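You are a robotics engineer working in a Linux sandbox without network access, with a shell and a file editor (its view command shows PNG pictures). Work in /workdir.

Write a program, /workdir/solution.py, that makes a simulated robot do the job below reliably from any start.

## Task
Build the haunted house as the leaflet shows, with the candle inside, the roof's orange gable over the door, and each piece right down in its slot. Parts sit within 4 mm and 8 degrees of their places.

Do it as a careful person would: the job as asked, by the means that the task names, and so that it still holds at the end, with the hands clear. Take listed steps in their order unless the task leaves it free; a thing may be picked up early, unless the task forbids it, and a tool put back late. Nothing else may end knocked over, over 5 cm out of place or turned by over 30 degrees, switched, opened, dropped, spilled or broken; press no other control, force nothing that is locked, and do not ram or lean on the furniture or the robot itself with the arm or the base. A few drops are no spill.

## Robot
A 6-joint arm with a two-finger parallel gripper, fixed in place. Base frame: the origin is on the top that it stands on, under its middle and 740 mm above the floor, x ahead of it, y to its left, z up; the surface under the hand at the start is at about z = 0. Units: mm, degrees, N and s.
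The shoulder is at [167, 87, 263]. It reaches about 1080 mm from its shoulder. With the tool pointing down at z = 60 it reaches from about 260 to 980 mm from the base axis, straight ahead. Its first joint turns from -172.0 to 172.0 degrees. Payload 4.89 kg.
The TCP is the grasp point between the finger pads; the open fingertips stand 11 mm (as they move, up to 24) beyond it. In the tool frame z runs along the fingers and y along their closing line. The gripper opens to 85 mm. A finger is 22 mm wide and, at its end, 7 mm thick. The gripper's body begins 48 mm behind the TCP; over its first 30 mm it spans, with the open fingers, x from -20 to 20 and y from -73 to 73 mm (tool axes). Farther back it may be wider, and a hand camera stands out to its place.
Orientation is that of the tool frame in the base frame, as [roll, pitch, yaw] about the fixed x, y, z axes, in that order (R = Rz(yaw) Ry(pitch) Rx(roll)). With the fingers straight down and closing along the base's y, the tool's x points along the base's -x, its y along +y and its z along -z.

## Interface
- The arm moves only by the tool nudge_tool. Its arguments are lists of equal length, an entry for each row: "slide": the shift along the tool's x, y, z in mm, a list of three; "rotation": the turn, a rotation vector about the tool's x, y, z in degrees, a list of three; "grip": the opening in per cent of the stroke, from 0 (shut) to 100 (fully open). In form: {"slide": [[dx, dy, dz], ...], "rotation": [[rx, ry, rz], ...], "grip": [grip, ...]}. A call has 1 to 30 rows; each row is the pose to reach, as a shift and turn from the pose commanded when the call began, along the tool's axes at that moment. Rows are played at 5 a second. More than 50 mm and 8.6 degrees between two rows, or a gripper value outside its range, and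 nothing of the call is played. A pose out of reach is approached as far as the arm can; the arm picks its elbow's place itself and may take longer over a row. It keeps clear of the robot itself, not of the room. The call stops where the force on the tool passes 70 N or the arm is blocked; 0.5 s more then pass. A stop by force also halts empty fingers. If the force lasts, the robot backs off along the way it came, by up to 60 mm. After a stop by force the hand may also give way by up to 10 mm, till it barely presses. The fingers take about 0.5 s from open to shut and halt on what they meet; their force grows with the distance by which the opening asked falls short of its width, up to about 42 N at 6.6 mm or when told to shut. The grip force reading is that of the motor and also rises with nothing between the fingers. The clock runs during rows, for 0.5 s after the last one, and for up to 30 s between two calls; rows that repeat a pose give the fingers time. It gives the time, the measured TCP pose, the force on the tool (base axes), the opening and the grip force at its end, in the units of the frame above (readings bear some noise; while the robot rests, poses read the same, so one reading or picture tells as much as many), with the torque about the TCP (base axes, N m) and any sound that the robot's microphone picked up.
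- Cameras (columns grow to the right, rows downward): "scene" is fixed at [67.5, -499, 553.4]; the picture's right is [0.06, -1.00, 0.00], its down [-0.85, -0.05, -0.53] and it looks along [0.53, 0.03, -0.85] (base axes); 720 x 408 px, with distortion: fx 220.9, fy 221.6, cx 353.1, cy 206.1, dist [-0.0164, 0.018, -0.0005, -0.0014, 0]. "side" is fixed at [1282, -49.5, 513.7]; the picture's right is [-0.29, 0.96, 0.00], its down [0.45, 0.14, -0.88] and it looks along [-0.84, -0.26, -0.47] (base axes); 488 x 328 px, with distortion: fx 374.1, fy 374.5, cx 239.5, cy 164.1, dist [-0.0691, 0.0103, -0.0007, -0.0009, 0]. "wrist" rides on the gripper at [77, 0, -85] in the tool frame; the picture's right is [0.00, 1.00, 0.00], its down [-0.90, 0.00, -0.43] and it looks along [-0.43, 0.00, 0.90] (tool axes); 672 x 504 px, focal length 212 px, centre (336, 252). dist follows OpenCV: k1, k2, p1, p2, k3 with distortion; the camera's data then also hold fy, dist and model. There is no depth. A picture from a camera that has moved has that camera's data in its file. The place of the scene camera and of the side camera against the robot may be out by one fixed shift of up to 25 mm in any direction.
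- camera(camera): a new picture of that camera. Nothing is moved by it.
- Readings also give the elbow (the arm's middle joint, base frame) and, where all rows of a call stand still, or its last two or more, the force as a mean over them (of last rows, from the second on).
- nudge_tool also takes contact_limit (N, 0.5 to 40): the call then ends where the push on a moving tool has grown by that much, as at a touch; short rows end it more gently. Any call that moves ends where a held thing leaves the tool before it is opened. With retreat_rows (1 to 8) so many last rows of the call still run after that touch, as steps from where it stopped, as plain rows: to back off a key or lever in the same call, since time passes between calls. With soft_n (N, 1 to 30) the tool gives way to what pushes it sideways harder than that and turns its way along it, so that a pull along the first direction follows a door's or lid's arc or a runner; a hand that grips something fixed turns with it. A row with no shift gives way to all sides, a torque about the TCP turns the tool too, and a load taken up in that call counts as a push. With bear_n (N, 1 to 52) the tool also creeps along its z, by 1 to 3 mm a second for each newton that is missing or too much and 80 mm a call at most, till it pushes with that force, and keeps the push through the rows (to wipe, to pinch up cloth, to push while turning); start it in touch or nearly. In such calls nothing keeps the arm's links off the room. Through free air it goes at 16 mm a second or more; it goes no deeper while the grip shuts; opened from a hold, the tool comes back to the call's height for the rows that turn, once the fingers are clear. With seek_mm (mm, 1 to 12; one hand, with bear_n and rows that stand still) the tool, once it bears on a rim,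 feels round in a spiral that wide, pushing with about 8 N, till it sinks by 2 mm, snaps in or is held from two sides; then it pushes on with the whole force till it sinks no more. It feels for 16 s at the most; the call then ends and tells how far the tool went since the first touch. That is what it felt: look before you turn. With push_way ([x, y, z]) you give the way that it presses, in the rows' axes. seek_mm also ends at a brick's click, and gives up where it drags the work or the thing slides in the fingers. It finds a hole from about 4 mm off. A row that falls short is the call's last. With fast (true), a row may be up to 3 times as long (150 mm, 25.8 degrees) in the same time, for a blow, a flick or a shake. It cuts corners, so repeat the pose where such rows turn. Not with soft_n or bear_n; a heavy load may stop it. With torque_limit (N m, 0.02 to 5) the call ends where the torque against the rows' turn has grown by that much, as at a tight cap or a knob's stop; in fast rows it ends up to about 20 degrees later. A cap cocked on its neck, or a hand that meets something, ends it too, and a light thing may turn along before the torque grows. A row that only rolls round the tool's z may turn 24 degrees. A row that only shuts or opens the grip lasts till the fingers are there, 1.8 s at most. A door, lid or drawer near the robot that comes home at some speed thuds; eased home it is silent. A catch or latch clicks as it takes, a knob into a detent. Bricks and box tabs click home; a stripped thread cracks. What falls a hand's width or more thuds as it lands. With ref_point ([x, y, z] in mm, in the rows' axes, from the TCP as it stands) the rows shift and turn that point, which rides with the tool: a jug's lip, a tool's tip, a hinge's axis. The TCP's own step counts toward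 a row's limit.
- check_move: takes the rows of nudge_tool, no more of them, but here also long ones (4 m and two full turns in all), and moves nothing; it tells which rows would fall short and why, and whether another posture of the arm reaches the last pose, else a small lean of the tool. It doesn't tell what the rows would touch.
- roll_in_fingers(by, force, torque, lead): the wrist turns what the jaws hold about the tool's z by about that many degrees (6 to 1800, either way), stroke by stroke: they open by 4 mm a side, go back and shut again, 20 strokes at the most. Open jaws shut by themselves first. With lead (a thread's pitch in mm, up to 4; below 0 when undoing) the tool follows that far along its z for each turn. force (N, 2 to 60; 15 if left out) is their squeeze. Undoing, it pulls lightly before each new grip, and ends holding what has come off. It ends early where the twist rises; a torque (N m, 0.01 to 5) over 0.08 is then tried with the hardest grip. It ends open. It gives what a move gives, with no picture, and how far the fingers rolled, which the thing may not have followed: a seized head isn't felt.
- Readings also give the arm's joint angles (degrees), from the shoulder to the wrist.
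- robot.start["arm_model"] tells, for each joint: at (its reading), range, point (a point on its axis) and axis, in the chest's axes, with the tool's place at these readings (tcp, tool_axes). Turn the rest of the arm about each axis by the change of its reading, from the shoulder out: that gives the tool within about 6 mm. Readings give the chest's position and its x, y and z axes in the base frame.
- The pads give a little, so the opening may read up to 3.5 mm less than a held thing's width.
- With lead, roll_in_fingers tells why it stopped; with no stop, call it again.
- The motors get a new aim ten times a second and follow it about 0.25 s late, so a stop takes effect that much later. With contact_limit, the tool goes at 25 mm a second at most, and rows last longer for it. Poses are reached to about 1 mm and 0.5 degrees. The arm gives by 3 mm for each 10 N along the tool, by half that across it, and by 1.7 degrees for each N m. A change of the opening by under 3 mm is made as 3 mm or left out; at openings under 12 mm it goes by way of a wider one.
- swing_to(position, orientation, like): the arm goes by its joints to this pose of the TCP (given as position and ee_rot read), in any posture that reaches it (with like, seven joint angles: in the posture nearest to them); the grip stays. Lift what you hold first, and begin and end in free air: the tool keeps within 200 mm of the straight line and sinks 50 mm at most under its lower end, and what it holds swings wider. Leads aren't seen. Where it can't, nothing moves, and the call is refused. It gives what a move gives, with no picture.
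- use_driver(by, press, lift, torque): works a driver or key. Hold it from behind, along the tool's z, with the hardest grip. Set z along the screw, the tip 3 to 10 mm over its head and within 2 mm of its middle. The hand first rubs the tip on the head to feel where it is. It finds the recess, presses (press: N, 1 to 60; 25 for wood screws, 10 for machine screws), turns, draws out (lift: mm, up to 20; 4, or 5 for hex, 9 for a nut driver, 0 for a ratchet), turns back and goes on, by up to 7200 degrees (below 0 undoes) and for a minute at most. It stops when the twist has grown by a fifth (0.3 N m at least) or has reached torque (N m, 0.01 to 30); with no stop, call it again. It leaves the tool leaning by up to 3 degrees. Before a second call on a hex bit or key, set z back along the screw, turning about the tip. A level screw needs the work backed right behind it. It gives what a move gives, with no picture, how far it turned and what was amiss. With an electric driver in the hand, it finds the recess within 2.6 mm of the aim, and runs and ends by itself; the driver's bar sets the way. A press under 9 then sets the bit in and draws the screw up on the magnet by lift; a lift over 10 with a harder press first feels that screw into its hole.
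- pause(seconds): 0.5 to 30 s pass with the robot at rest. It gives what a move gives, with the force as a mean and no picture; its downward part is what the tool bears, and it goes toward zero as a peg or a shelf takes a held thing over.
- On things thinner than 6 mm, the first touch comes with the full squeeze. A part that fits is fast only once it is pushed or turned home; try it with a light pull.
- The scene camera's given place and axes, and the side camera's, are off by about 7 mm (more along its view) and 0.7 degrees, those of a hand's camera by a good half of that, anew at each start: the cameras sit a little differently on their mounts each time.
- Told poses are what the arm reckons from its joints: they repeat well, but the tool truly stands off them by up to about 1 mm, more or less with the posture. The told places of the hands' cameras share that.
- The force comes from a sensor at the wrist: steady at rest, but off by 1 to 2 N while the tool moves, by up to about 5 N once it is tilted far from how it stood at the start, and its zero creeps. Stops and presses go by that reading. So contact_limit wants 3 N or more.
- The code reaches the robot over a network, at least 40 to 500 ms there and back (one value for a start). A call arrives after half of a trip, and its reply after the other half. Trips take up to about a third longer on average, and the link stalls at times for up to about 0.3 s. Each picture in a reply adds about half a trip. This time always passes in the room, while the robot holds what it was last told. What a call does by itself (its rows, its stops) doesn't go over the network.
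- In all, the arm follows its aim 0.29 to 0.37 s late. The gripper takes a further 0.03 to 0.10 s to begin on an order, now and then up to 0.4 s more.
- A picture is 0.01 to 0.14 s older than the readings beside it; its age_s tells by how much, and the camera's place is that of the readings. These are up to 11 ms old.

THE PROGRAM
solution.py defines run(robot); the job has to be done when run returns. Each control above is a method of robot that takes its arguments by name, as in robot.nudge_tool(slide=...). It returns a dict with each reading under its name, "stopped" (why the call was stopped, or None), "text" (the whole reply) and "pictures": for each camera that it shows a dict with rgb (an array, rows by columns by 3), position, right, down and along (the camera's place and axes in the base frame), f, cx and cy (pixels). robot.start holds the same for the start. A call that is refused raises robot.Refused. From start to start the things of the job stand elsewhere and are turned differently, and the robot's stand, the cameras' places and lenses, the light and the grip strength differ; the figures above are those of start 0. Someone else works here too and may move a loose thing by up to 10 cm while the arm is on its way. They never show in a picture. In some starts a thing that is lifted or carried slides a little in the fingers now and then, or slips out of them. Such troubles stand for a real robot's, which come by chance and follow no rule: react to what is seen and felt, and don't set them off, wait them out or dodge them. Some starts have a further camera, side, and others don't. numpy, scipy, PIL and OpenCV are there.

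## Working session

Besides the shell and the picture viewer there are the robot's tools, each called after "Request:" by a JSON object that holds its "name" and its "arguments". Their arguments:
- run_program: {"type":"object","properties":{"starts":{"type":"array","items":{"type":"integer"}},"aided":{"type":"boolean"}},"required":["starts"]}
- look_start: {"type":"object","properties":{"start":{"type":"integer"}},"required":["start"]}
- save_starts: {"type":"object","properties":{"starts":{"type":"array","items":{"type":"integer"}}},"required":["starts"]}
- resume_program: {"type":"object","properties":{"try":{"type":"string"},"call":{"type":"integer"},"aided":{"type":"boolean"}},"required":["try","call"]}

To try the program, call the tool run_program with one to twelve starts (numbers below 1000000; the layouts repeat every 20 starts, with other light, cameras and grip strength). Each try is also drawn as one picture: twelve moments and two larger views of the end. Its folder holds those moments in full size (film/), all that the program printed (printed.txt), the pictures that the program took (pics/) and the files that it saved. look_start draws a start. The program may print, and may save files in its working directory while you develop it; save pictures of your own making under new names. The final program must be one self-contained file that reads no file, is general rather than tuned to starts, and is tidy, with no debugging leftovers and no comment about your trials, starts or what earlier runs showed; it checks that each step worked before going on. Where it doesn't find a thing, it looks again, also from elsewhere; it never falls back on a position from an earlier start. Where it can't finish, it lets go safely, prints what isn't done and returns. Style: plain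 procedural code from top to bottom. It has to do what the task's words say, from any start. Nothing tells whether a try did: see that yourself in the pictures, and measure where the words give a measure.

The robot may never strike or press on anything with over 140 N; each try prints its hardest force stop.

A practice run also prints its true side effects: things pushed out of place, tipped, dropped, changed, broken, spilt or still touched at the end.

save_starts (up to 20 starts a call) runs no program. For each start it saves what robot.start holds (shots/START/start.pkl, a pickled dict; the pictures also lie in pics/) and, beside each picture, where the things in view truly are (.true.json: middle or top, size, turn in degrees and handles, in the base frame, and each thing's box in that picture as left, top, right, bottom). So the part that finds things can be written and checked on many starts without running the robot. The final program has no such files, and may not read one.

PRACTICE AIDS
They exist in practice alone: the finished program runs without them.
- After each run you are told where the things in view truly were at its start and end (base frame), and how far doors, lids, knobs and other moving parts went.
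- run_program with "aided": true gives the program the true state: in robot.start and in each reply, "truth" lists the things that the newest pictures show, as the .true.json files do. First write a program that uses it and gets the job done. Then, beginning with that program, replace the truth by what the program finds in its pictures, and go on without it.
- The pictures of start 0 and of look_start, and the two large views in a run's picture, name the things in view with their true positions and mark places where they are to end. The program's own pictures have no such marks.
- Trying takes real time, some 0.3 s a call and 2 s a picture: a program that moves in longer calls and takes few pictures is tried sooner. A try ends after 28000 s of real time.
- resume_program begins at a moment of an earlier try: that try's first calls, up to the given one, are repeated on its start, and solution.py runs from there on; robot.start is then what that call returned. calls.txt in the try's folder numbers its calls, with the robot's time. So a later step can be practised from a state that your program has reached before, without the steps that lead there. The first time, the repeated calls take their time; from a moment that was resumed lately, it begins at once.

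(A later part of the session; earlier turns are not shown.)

View /workdir/pics/w_all.png

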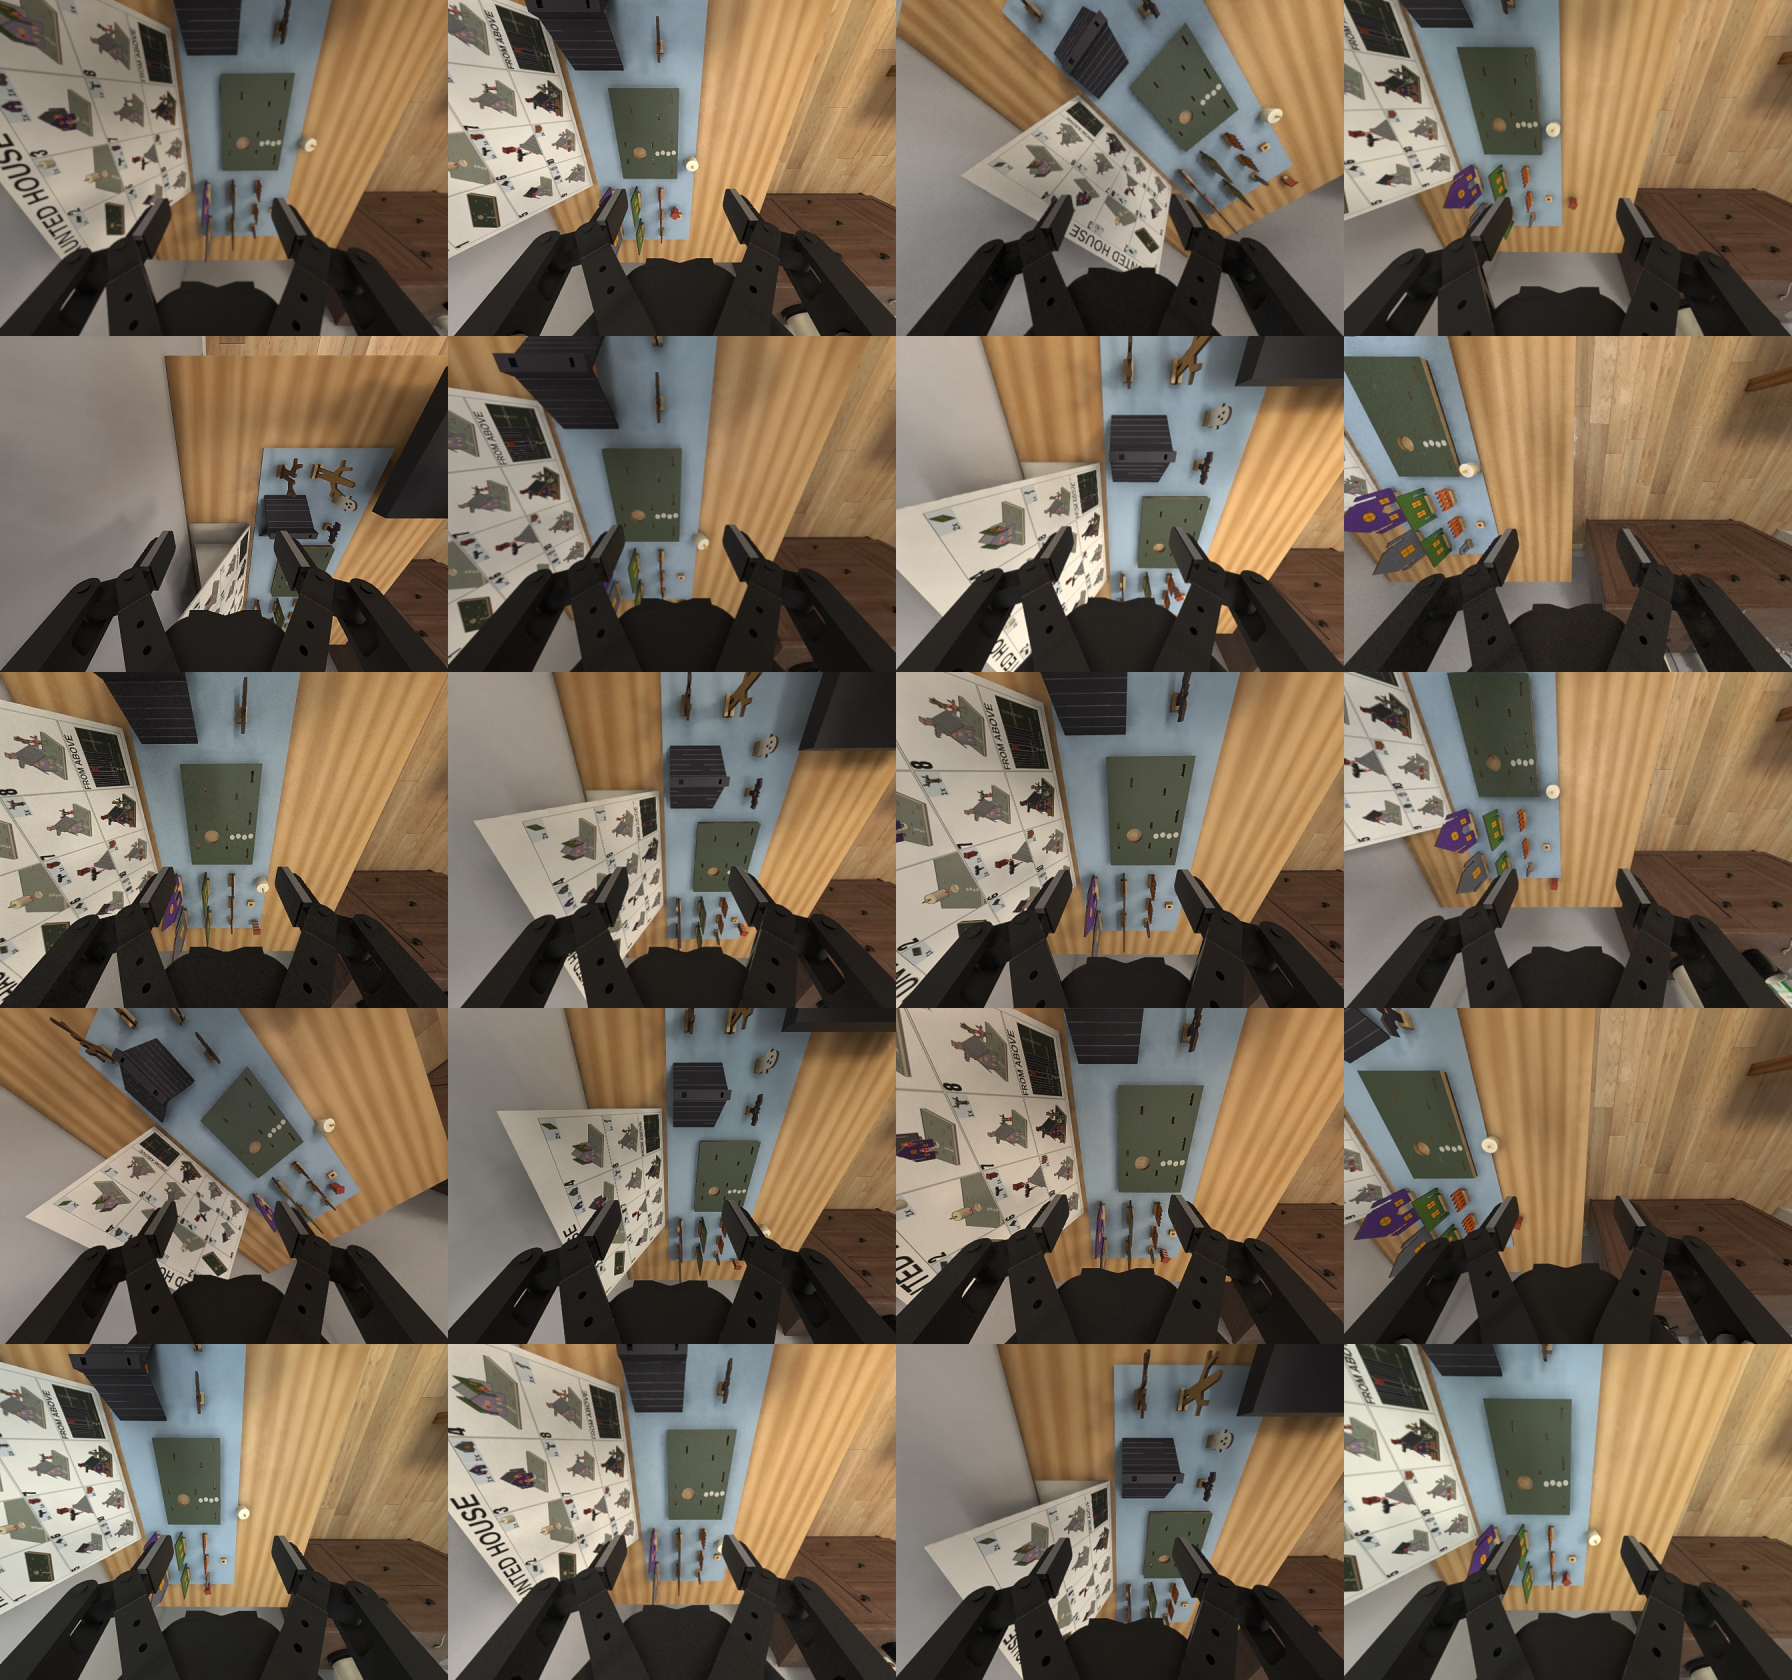

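View /workdir/pics/s_all.png

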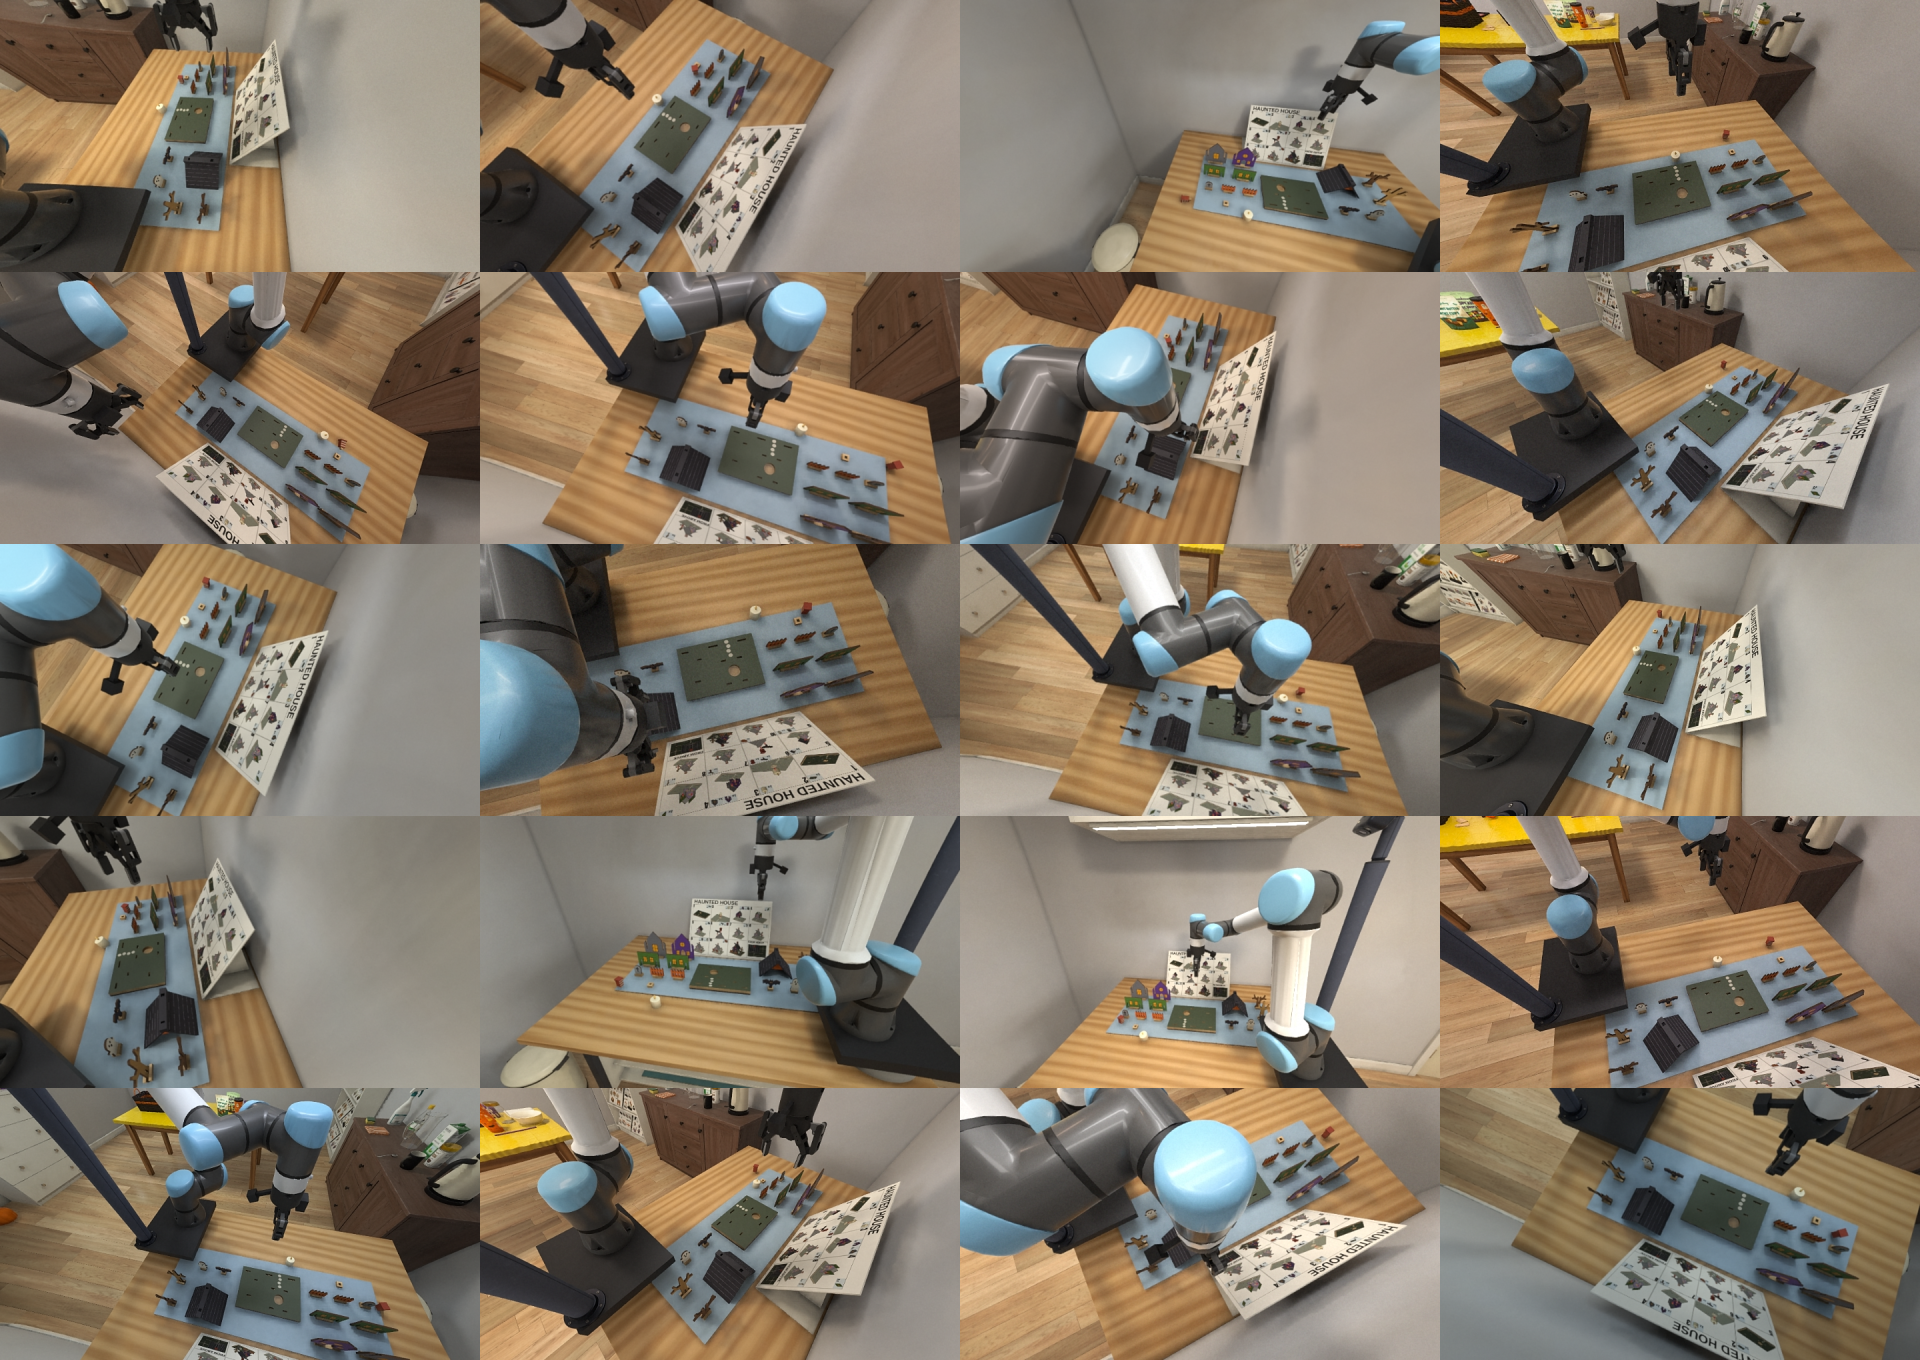

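```bash
cd /workdir; cat > show_true.py <<'E'
import json,glob,pickle,sys
import numpy as np
for s in range(20):
    d=pickle.load(open(f'shots/{s}/start.pkl','rb'))
    seen={}
    for f in sorted(glob.glob(f'shots/{s}/pics/*.true.json')):
        for t in json.load(open(f))['things']:
            seen[(t['name'],tuple(t['centre']))]=t
    T={t['name']:t for t in seen.values()}
    p=T['house plinth'];a=np.radians(p['yaw']);R=np.array([[np.cos(a),-np.sin(a)],[np.sin(a),np.cos(a)]])
    def loc(n):
        if n not in T: return None
        t=T[n];v=R.T@(np.array(t['centre'][:2])-p['centre'][:2]);return (round(v[0]),round(v[1]),round(t['centre'][2]),round((t['yaw']-p['yaw']+180)%360-180),t['tilt'])
    print(s,'tcp',d['position'],len(d['pictures']),'plinth',p['centre'],p['yaw'],'candle',loc('flameless candle'),'chim',loc('chimney'),'roof',loc('house roof'),'door',loc('door wall'),len(seen), set(T)-{'house plinth','door wall','window wall','side wall','flameless candle','house roof','chimney','wooden bat','tree trunk','tree crown','picket fence','gravestone','wooden ghost','haunted house leaflet','house board'})
    if s==0:
        for t in seen.values():
            v=R.T@(np.array(t['centre'][:2])-p['centre'][:2]);print('    ',t['name'],v.round(),t['size'])
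E
python3 show_true.py
```

```text
0 tcp [502.1, -334.6, 327.0] 3 plinth [490.0, -254.0, 15.0] 180.0 candle (-43, -155, 29, -60, 14) chim (-246, -108, 29, -177, 0) roof (235, 105, 52, 0, 0) door (-215, 135, 80, 0, 0) 16 set()
     house plinth [0. 0.] [250.0, 170.0, 18.0]
     door wall [-215.  135.] [112.0, 5.0, 147.0]
     window wall [-360.  135.] [112.0, 5.0, 147.0]
     side wall [-215.   50.] [104.0, 5.0, 78.0]
     side wall [-360.   50.] [104.0, 5.0, 78.0]
     flameless candle [ -43. -155.] [36.0, 36.0, 52.0]
     house roof [235. 105.] [146.0, 116.0, 92.0]
     chimney [-246. -108.] [25.0, 25.0, 46.0]
     wooden bat [205. -40.] [70.0, 5.0, 48.0]
     tree trunk [375. 130.] [82.0, 5.0, 97.0]
     tree crown [375.  40.] [78.0, 5.0, 124.0]
     picket fence [-190.  -30.] [60.0, 5.0, 53.0]
     picket fence [-285.  -30.] [60.0, 5.0, 53.0]
     gravestone [-375.  -30.] [32.0, 5.0, 54.0]
     wooden ghost [300. -40.] [42.0, 5.0, 67.0]
     haunted house leaflet [ -0. 290.] [420.0, 193.0, 265.0]
1 tcp [466.8, -184.2, 320.6] 3 plinth [490.0, -254.0, 15.0] -180.0 candle (-73, -127, 32, -68, 0) chim (-256, -78, 29, 44, 0) roof (235, 105, 52, 0, 0) door (-215, 135, 80, 0, 0) 16 set()
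2 tcp [575.7, -110.3, 347.8] 3 plinth [491.0, 61.0, 15.0] -135.0 candle (-199, -136, 32, 34, 0) chim (-469, -105, 11, 99, 85) roof (235, 105, 52, 0, 0) door (-214, 135, 80, 0, 0) 16 set()
3 tcp [498.0, -144.9, 336.5] 3 plinth [440.0, -304.0, 15.0] -180.0 candle (-50, -121, 32, 25, 0) chim (-297, -180, 23, 64, 0) roof (235, 105, 52, 0, 0) door (-215, 135, 80, 0, 0) 16 set()
4 tcp [63.1, -579.6, 291.2] 3 plinth [440.0, -304.0, 15.0] 180.0 candle (-196, -137, 32, 19, 0) chim (-288, -156, 12, -74, 87) roof (235, 105, 52, 0, 0) door (-215, 135, 80, 0, 0) 16 set()
5 tcp [414.5, -239.1, 254.6] 3 plinth [490.0, -304.0, 15.0] 180.0 candle (-124, -149, 30, -25, 22) chim (-441, -112, 23, 119, 0) roof (235, 105, 52, 0, 0) door (-215, 135, 80, 0, 0) 16 set()
6 tcp [300.7, -395.4, 264.4] 3 plinth [490.0, -254.0, 15.0] 180.0 candle (-220, -156, 29, -139, 13) chim (-243, -62, 29, -145, 0) roof (235, 105, 52, 0, 0) door (-215, 135, 80, 0, 0) 16 set()
7 tcp [590.9, 134.3, 328.1] 3 plinth [490.0, -254.0, 15.0] -180.0 candle (-105, -120, 32, 86, 0) chim (-332, -201, 23, -93, 0) roof (235, 105, 52, 0, 0) door (-215, 135, 80, 0, 0) 15 set()
8 tcp [460.8, -247.5, 268.9] 3 plinth [490.0, -254.0, 15.0] -180.0 candle (-198, -118, 32, 26, 0) chim (-386, -117, 29, 6, 0) roof (235, 105, 52, 0, 0) door (-215, 135, 80, 0, 0) 16 set()
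9 tcp [267.1, -457.2, 308.8] 3 plinth [440.0, -304.0, 15.0] 180.0 candle (-156, -153, 29, -151, 15) chim (-320, -123, 29, 161, 0) roof (235, 105, 52, 0, 0) door (-215, 135, 80, 0, 0) 16 set()
10 tcp [471.2, -308.7, 253.3] 3 plinth [490.0, -254.0, 15.0] -180.0 candle (-218, -132, 32, -27, 0) chim (-299, -184, 23, 176, 0) roof (235, 105, 52, 0, 0) door (-215, 135, 80, 0, 0) 16 set()
11 tcp [585.9, -138.4, 353.3] 3 plinth [440.0, -304.0, 15.0] -180.0 candle (-110, -126, 32, 136, 0) chim (-441, -117, 23, -103, 0) roof (255, 92, 52, 86, 0) door (-215, 135, 80, 0, 0) 16 set()
12 tcp [477.0, -56.2, 348.1] 3 plinth [455.0, 25.0, 15.0] -135.0 candle (-128, -151, 30, -47, 18) chim (-328, -78, 29, -118, 0) roof (255, 97, 52, 90, 0) door (-216, 135, 80, 0, 0) 16 set()
13 tcp [352.4, -420.1, 340.7] 3 plinth [490.0, -254.0, 15.0] -180.0 candle (-224, -195, 26, 79, 0) chim (-412, -120, 29, -11, 0) roof (235, 105, 52, 0, 0) door (-215, 135, 80, 0, 0) 16 set()
14 tcp [477.5, -336.2, 267.2] 3 plinth [490.0, -254.0, 15.0] 180.0 candle (-223, -154, 29, 0, 14) chim (-377, -73, 29, -20, 0) roof (235, 105, 52, 0, 0) door (-215, 135, 80, 0, 0) 16 set()
15 tcp [513.9, 92.8, 293.4] 3 plinth [490.0, -254.0, 15.0] 180.0 candle (-30, -155, 29, -94, 13) chim (-286, -186, 23, -112, 0) roof (229, 85, 52, -159, 0) door (-215, 135, 80, 0, 0) 15 set()
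16 tcp [456.6, -158.8, 333.2] 3 plinth [490.0, -254.0, 15.0] 180.0 candle (-80, -155, 29, -180, 13) chim (-422, -32, 29, -75, 0) roof (235, 105, 52, 0, 0) door (-215, 135, 80, 0, 0) 16 set()
17 tcp [476.6, -325.2, 329.4] 3 plinth [490.0, -254.0, 15.0] -180.0 candle (-230, -99, 32, -80, 0) chim (-345, -182, 23, -73, 0) roof (235, 105, 52, 0, 0) door (-215, 135, 80, 0, 0) 16 set()
18 tcp [273.1, -421.2, 283.5] 3 plinth [490.0, -254.0, 15.0] 180.0 candle (-120, -153, 30, -69, 15) chim (-462, -28, 23, 97, 0) roof (235, 105, 52, 0, 0) door (-215, 135, 80, 0, 0) 16 set()
19 tcp [517.9, -172.7, 277.3] 3 plinth [490.0, -254.0, 15.0] 180.0 candle (-199, -155, 29, -109, 14) chim (-359, -76, 29, -53, 0) roof (235, 105, 52, 0, 0) door (-215, 135, 80, 0, 0) 16 set()
```

Request:
{"name": "look_start", "arguments": {"start": 13}}

```text
time: 0.0
position: [352.4, -420.1, 340.7]
ee_rot: [-179.9, 0.0, -180.0]
wrist_force: [0.0, 0.0, 0.0]
ft_torque: [0.0, 0.0, 0.0]
gripper_width: 85.0
grip_force: 0.1
joint angles: [-70.4, 2.1, 0.0, 103.4, 105.7, 90.0, -70.4]
elbow: [71.9, -12.0, 687.9]
chest position: [0.0, -0.0, 262.9]
chest axes: [[1.0, 0.0, 0.0], [0.0, 1.0, 0.0], [0.0, 0.0, 1.0]]
pictures: runs/002_start13/pics/000_scene.png, runs/002_start13/pics/000_wrist.png, runs/002_start13/pics/000_side.png
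```

```bash
cd /workdir; cat > solution.py <<'E'
import numpy as np, pickle
from scipy.spatial.transform import Rotation as Rot

def pose(r):
    return np.array(r['position'],float), Rot.from_euler('xyz', r['ee_rot'], degrees=True).as_matrix()

class S: pass

def move(robot, p, R, grip=100, step=40, **kw):
    p0,R0=S.p,S.R
    d=R0.T@(np.array(p,float)-p0); rv=Rot.from_matrix(R0.T@R).as_rotvec(degrees=True)
    n=int(max(1,np.ceil(np.linalg.norm(d)/step),np.ceil(np.linalg.norm(rv)/8)))
    if n>30:
        move(robot,p0+R0@d/2,R0@Rot.from_rotvec(rv/2,degrees=True).as_matrix(),grip,step)
        return move(robot,p,R,grip,step)
    r=robot.nudge_tool(slide=[list(d*(i+1)/n) for i in range(n)],rotation=[list(rv*(i+1)/n) for i in range(n)],grip=[grip]*n,**kw)
    S.p,S.R=np.array(p,float),R
    print(r['text'].replace('\n',' | '), list(r['pictures']))
    return r

def camR(along,down):
    along=np.array(along,float);along/=np.linalg.norm(along)
    down=np.array(down,float);down-=along*(down@along);down/=np.linalg.norm(down)
    right=np.cross(down,along)
    C=np.array([right,down,along]).T
    a=np.radians(25.5)
    Ct=np.array([[0,1,0],[-np.cos(a),0,-np.sin(a)],[-np.sin(a),0,np.cos(a)]]).T
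    return C@Ct.T
def look(robot,c,along,down):
    R=camR(along,down)
    move(robot,np.array(c)-R@np.array([77,0,-85]),R)
    r=robot.camera(camera='wrist')
    print(r['text'],r.get('truth'))

def run(robot):
    S.p,S.R=pose(robot.start)
    print(robot.start.keys())
    move(robot,[490,-150,350],S.R)
    n=np.array([0,-0.8,-0.6])
    # leaflet centre (490,-544,133)
    look(robot,np.array([490,-544,133])-n*300,n,[0,0,-1])
    look(robot,np.array([490,-544,160])-n*230,n,[0,0,-1])
E
echo
```

```text
(no output)
```

```bash
cd /workdir; python3 -c "
import cv2,numpy as np
a=cv2.imread('runs/002_start13/pics/000_scene.png');b=cv2.imread('runs/002_start13/pics/000_side.png')
a=cv2.resize(a,None,fx=2.2,fy=2.2,interpolation=cv2.INTER_CUBIC);cv2.imwrite('pics/a.png',a)
"
```

```text
(no output)
```

View /workdir/pics/a.png

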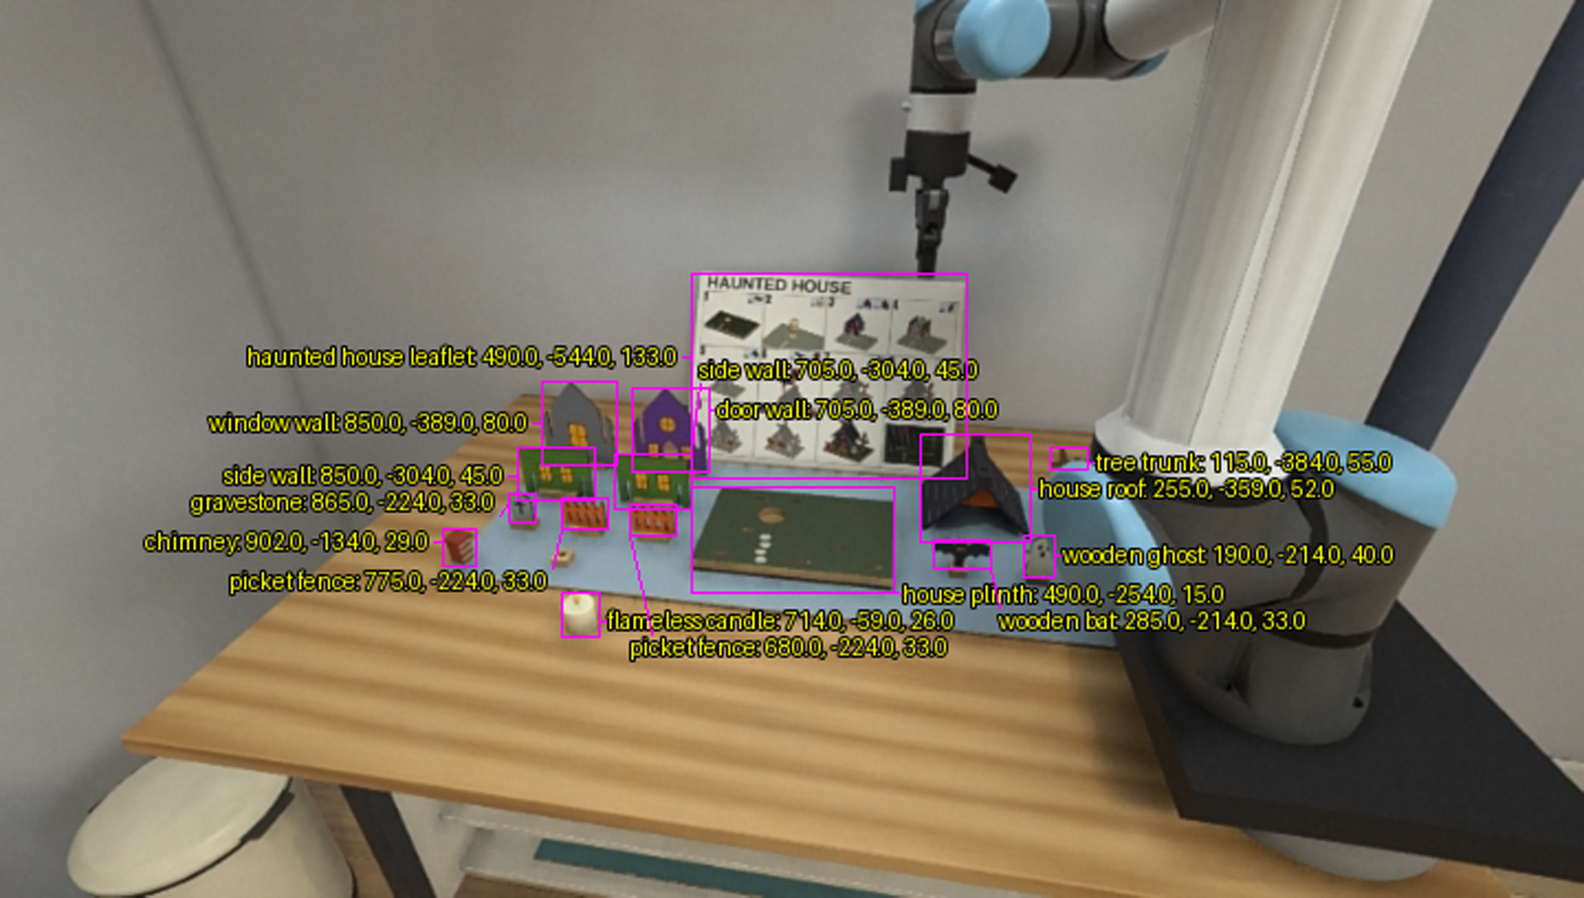

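```bash
mkdir -p /workdir/dev; cd /workdir; cat > dev/xlib.py <<'E'
import numpy as np, pickle
from scipy.spatial.transform import Rotation as Rot

def pose(r):
    return np.array(r['position'],float), Rot.from_euler('xyz', r['ee_rot'], degrees=True).as_matrix()

class S: pass

def brief(r):
    return 't=%.1f p=%s r=%s F=%s T=%s w=%.1f g=%.1f j=%s stop=%s'%(r['time'],r['position'],r['ee_rot'],r['wrist_force'],r['ft_torque'],r['gripper_width'],r['grip_force'],r['joint angles'],r['stopped'])

def move(robot, p, R, grip=None, step=40, **kw):
    if grip is None: grip=S.g
    p0,R0=S.p,S.R
    d=R0.T@(np.array(p,float)-p0); rv=Rot.from_matrix(R0.T@R).as_rotvec(degrees=True)
    n=int(max(1,np.ceil(np.linalg.norm(d)/step),np.ceil(np.linalg.norm(rv)/8)))
    if n>28:
        move(robot,p0+R0@d/2,R0@Rot.from_rotvec(rv/2,degrees=True).as_matrix(),grip,step)
        return move(robot,p,R,grip,step)
    f=[(i+1)/n for i in range(n)]+[1,1]
    r=robot.nudge_tool(slide=[list(d*k) for k in f],rotation=[list(rv*k) for k in f],grip=[grip]*len(f),**kw)
    S.p,S.R,S.g=np.array(p,float),R,grip
    print(np.round(p,1),brief(r), list(r['pictures']))
    return r

def camR(along,down):
    along=np.array(along,float);along/=np.linalg.norm(along)
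    down=np.array(down,float);down-=along*(down@along);down/=np.linalg.norm(down)
    right=np.cross(down,along)
    C=np.array([right,down,along]).T
    a=np.radians(25.5)
    Ct=np.array([[0,1,0],[-np.cos(a),0,-np.sin(a)],[-np.sin(a),0,np.cos(a)]]).T
    return C@Ct.T
def look(robot,c,along,down):
    R=camR(along,down)
    move(robot,np.array(c)-R@np.array([77,0,-85]),R)
    r=robot.camera(camera='wrist')
    return r
def begin(robot):
    S.p,S.R=pose(robot.start);S.g=100
E
cat dev/xlib.py > solution.py; cat >> solution.py <<'E'
def run(robot):
    begin(robot)
    n=np.array([0,-0.82,-0.57])
    R=camR(n,[0,0,1])
    move(robot,[490,-300,350],R)
    nn=np.array([0,0.89,0.45]); up=np.array([0,-0.45,0.89]); c=np.array([490,-515,133])
    r=look(robot,c+nn*290+up*80,n,[0,0,1])
    print(r['text'],r.keys())
    for v in (140,60,-20):
        for u in (-130,0,130) if v!=60 else (130,0,-130):
            if v<100: u*=0.65
            look(robot,c+nn*175+up*v+[u,0,0],n,[0,0,1])
    move(robot,S.p+[0,40,150],S.R)
E
```

```text
(no output)
```

Request:
{"name": "run_program", "arguments": {"starts": [1], "aided": true}}

```text
start 1: the program ran to its end; ended at 30 s after 22 calls; force stops 0; side effects: none; picture: runs/003_start1/film.png
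truly, at the start (base frame, mm): house plinth middle [490.0, -254.0, 15.0], turned -180.0 degrees; door wall middle [705.0, -389.0, 80.0], turned 180.0 degrees; window wall middle [850.0, -389.0, 80.0], turned -180.0 degrees; side wall middle [705.0, -304.0, 45.0], turned 180.0 degrees; side wall middle [850.0, -304.0, 45.0], turned 180.0 degrees; flameless candle middle [563.0, -127.0, 32.0], turned 112.0 degrees; house roof middle [255.0, -359.0, 52.0], turned 180.0 degrees; chimney middle [746.0, -176.0, 29.0], turned -136.0 degrees; wooden bat middle [285.0, -214.0, 33.0], turned 180.0 degrees; tree trunk middle [115.0, -384.0, 55.0], turned 180.0 degrees; tree crown middle [115.0, -294.0, 68.0], turned -180.0 degrees; picket fence middle [680.0, -224.0, 33.0], turned 180.0 degrees; picket fence middle [775.0, -224.0, 33.0], turned 180.0 degrees; gravestone middle [865.0, -224.0, 33.0], turned 180.0 degrees; wooden ghost middle [190.0, -214.0, 40.0], turned 180.0 degrees; house board middle [490.0, -274.0, 9.0], turned 180.0 degrees
truly, at the end (base frame, mm): house plinth middle [490.0, -254.0, 15.0], turned -180.0 degrees; door wall middle [705.0, -389.0, 80.0], turned 180.0 degrees; window wall middle [850.0, -389.0, 80.0], turned -180.0 degrees; side wall middle [705.0, -304.0, 45.0], turned 180.0 degrees; side wall middle [850.0, -304.0, 45.0], turned 180.0 degrees; flameless candle middle [563.0, -127.0, 32.0], turned 112.0 degrees; house roof middle [255.0, -359.0, 52.0], turned 180.0 degrees; chimney middle [746.0, -176.0, 29.0], turned -136.0 degrees; wooden bat middle [285.0, -214.0, 33.0], turned 180.0 degrees; tree trunk middle [115.0, -384.0, 55.0], turned 180.0 degrees; tree crown middle [115.0, -294.0, 68.0], turned -180.0 degrees; picket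 fence middle [680.0, -224.0, 33.0], turned 180.0 degrees; picket fence middle [775.0, -224.0, 33.0], turned 180.0 degrees; gravestone middle [865.0, -224.0, 33.0], turned 180.0 degrees; wooden ghost middle [190.0, -214.0, 40.0], turned 180.0 degrees; haunted house leaflet middle [441.0, -547.0, 133.0], turned 180.0 degrees
[ 490 -300  350] t=3.6 p=[490.3, -300.5, 349.4] r=[179.9, 29.6, 90.0] F=[-0.2, 0.1, -0.6] T=[-0.01, 0.0, -0.05] w=85.3 g=0.1 j=[-39.5, -0.6, 0.0, 115.0, 134.4, 112.3, 46.5] stop=None []
[ 490.  -401.9  299. ] t=5.5 p=[490.4, -401.7, 298.6] r=[179.9, 29.6, 90.0] F=[-0.3, 0.3, -0.7] T=[-0.03, 0.0, -0.02] w=85.3 g=0.0 j=[-48.4, 10.1, 0.0, 112.5, 145.6, 109.1, 37.7] stop=None []
taken dict_keys(['stopped', 'text', 'taken', 'truth', 'pictures'])
[ 360.  -531.2  300.7] t=8.3 p=[359.6, -531.0, 300.4] r=[179.9, 29.6, 90.0] F=[0.1, 0.2, -0.6] T=[0.0, 0.03, -0.05] w=85.3 g=0.1 j=[-69.2, 10.4, 0.0, 113.3, 151.6, 100.0, 18.2] stop=None []
[ 490.  -531.2  300.7] t=10.9 p=[490.4, -531.4, 300.5] r=[179.9, 29.6, 90.0] F=[-0.3, -0.1, -0.7] T=[0.03, 0.0, -0.05] w=85.3 g=0.1 j=[-56.8, 20.5, 0.0, 99.0, 144.9, 105.6, 29.7] stop=None []
[ 620.  -531.2  300.7] t=13.5 p=[620.1, -531.2, 300.0] r=[179.9, 29.6, 90.0] F=[-0.5, -0.2, -1.2] T=[-0.01, -0.02, -0.01] w=85.3 g=0.1 j=[-47.5, 32.4, 0.0, 80.2, 135.2, 109.4, 38.6] stop=None []
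[ 574.5 -495.2  229.5] t=15.9 p=[574.0, -495.1, 229.3] r=[179.9, 29.6, 90.0] F=[0.0, -0.2, -0.6] T=[0.05, 0.02, -0.04] w=85.3 g=0.0 j=[-48.3, 30.1, 0.0, 95.9, 149.0, 109.1, 37.7] stop=None []
[ 490.  -495.2  229.5] t=18.3 p=[489.7, -495.4, 228.8] r=[179.9, 29.6, 90.0] F=[0.7, -0.1, -1.0] T=[0.0, 0.13, -0.11] w=85.3 g=0.1 j=[-54.8, 23.2, 0.0, 107.6, 155.8, 106.5, 31.5] stop=None []
[ 405.5 -495.2  229.5] t=20.7 p=[405.5, -494.8, 229.6] r=[179.9, 29.6, 90.0] F=[0.5, -0.2, -0.6] T=[0.05, 0.08, -0.08] w=85.3 g=0.1 j=[-62.6, 16.9, 0.0, 117.7, 161.3, 103.0, 24.2] stop=None []
[ 405.5 -459.2  158.3] t=22.9 p=[405.5, -459.5, 158.3] r=[179.9, 29.6, 90.0] F=[0.2, -0.3, -0.5] T=[0.06, 0.03, -0.06] w=85.3 g=0.0 j=[-60.7, 22.8, 0.0, 124.6, 173.8, 103.9, 26.0] stop=None []
[ 490.  -459.2  158.3] t=25.4 p=[490.5, -459.2, 158.4] r=[179.9, 29.6, 90.0] F=[-0.5, -0.2, -1.1] T=[-0.02, -0.03, -0.01] w=85.3 g=0.1 j=[-52.5, 28.1, 0.0, 114.1, 166.5, 107.4, 33.7] stop=None []
[ 574.5 -459.2  158.3] t=27.8 p=[574.7, -459.2, 157.7] r=[179.9, 29.6, 90.0] F=[-0.2, -0.2, -0.8] T=[0.0, 0.0, -0.05] w=85.3 g=0.0 j=[-46.0, 34.2, 0.0, 102.2, 158.7, 110.0, 40.0] stop=None []
[ 574.5 -419.2  308.3] t=30.3 p=[574.5, -419.3, 308.4] r=[179.9, 29.6, 90.0] F=[-0.1, -0.4, -1.2] T=[0.01, -0.01, -0.04] w=85.3 g=0.1 j=[-43.3, 19.1, 0.0, 98.5, 139.0, 111.0, 42.7] stop=None []
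```

```bash
cd /workdir; ls runs/003_start1 runs/003_start1/pics; python3 -c "
import cv2,numpy as np,glob
fs=sorted(glob.glob('runs/003_start1/pics/*wrist.png'))
ims=[cv2.imread(f)[::-1,::-1] for f in fs[1:]]
print(fs)
cv2.imwrite('pics/a.png',np.vstack([np.hstack(ims[i*3+1:i*3+4]) for i in range(3)]))
"
```

```text
runs/003_start1:
calls.txt
film
film.png
pics
printed.txt
solution.py

runs/003_start1/pics:
000_scene.json
000_scene.png
000_side.json
000_side.png
000_wrist.json
000_wrist.png
004_wrist.json
004_wrist.png
006_wrist.json
006_wrist.png
009_wrist.json
009_wrist.png
011_wrist.json
011_wrist.png
013_wrist.json
013_wrist.png
016_wrist.json
016_wrist.png
018_wrist.json
018_wrist.png
021_wrist.json
021_wrist.png
023_wrist.json
023_wrist.png
025_wrist.json
025_wrist.png
['runs/003_start1/pics/000_wrist.png', 'runs/003_start1/pics/004_wrist.png', 'runs/003_start1/pics/006_wrist.png', 'runs/003_start1/pics/009_wrist.png', 'runs/003_start1/pics/011_wrist.png', 'runs/003_start1/pics/013_wrist.png', 'runs/003_start1/pics/016_wrist.png', 'runs/003_start1/pics/018_wrist.png', 'runs/003_start1/pics/021_wrist.png', 'runs/003_start1/pics/023_wrist.png', 'runs/003_start1/pics/025_wrist.png']
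```

View /workdir/pics/a.png

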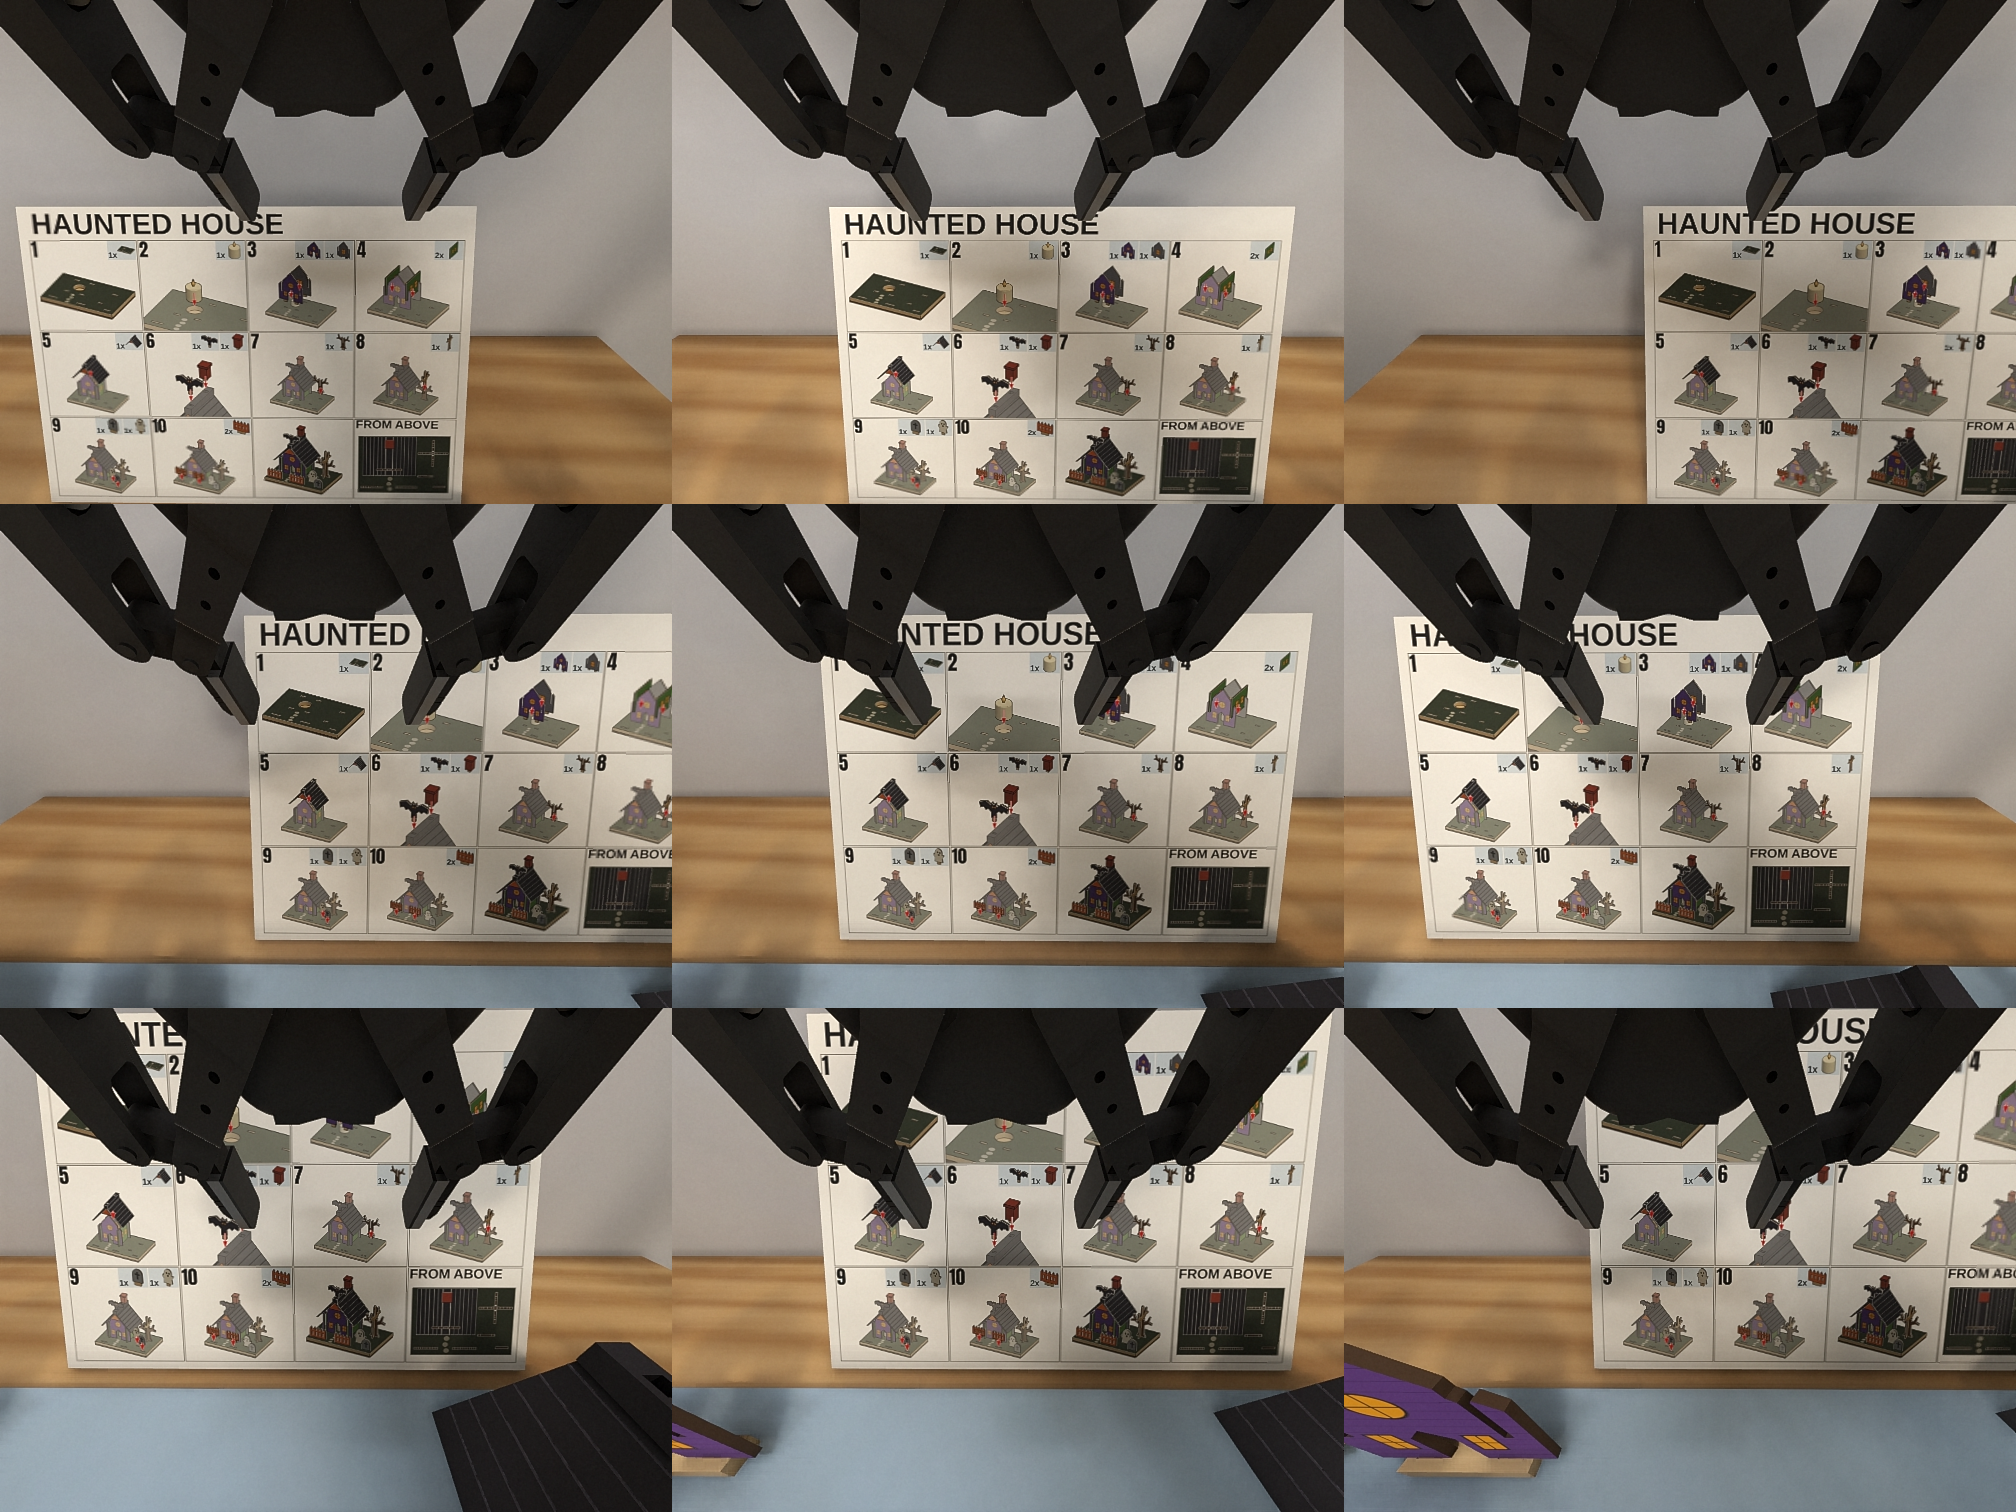

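```bash
cd /workdir; cat > dev/vis.py <<'E'
import numpy as np, json, cv2
def load(path):
    c=json.load(open(path.replace('.png','.json')))
    for k in('position','right','down','along'): c[k]=np.array(c[k],float)
    c['rgb']=cv2.imread(path)[:,:,::-1].copy()
    return c
def ray(c,u,v):
    d=c['right']*(u-c['cx'])/c['f']+c['down']*(v-c['cy'])/c['f']+c['along'];return d/np.linalg.norm(d)
def tri(obs):
    A=np.zeros((3,3));b=np.zeros(3)
    for c,u,v in obs:
        d=ray(c,u,v);M=np.eye(3)-np.outer(d,d);A+=M;b+=M@c['position']
    return np.linalg.solve(A,b)
def proj(c,P):
    q=np.asarray(P,float)-c['position'];z=q@c['along']
    return np.stack([c['cx']+c['f']*(q@c['right'])/z,c['cy']+c['f']*(q@c['down'])/z],-1)
def rect(c,o,ex,ey,w,h,s):
    X,Y=np.meshgrid(np.arange(int(w*s))/s,np.arange(int(h*s))/s)
    uv=proj(c,np.asarray(o)+X[...,None]*np.asarray(ex)+Y[...,None]*np.asarray(ey)).astype(np.float32)
    return cv2.remap(c['rgb'],uv[...,0],uv[...,1],cv2.INTER_CUBIC)
E
python3 -c "
import sys;sys.path.insert(0,'dev')
from vis import *
L=lambda n:load(f'runs/003_start1/pics/{n:03d}_wrist.png')
f=lambda n,x,y:(L(n),671-x%672,503-y%504)
print(tri([f(9,829,207),f(16,822,615),f(6,16,207),f(11,1643,207)]))
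print(tri([f(9,1295,207),f(16,1312,614),f(6,477,207)]))
print(tri([f(16,840,938),f(23,834,1368),f(21,68,1367),f(25,1594,1368)]))
print(tri([f(16,1275,941),f(23,1291,1370),f(21,525,1369)]))
"
```

```text
[ 651.60792022 -604.85154     259.38787935]
[ 232.24195615 -600.31612917  260.03670655]
[ 653.56860947 -454.25777794   -1.1608885 ]
[ 231.31502231 -450.99309639    0.55295501]
```

```bash
cd /workdir; cat dev/xlib.py > solution.py; cat >> solution.py <<'E'
def run(robot):
    begin(robot)
    n=np.array([0,-0.76,-0.65])
    R=camR(n,[0,0,1])
    move(robot,[490,-300,350],R)
    nn=np.array([0,0.866,0.5]); up=np.array([0,-0.5,0.866]); c=np.array([441,-452,0])
    for v,us in ((290,(150,50,-50,-150)),(205,(-150,-50,50,150)),(125,(150,50,-50,-110))):
        for u in us:
            look(robot,c+nn*135+up*v+[u,0,0],n,[0,0,1])
    move(robot,S.p+[40,0,150],S.R)
E
```

```text
(no output)
```

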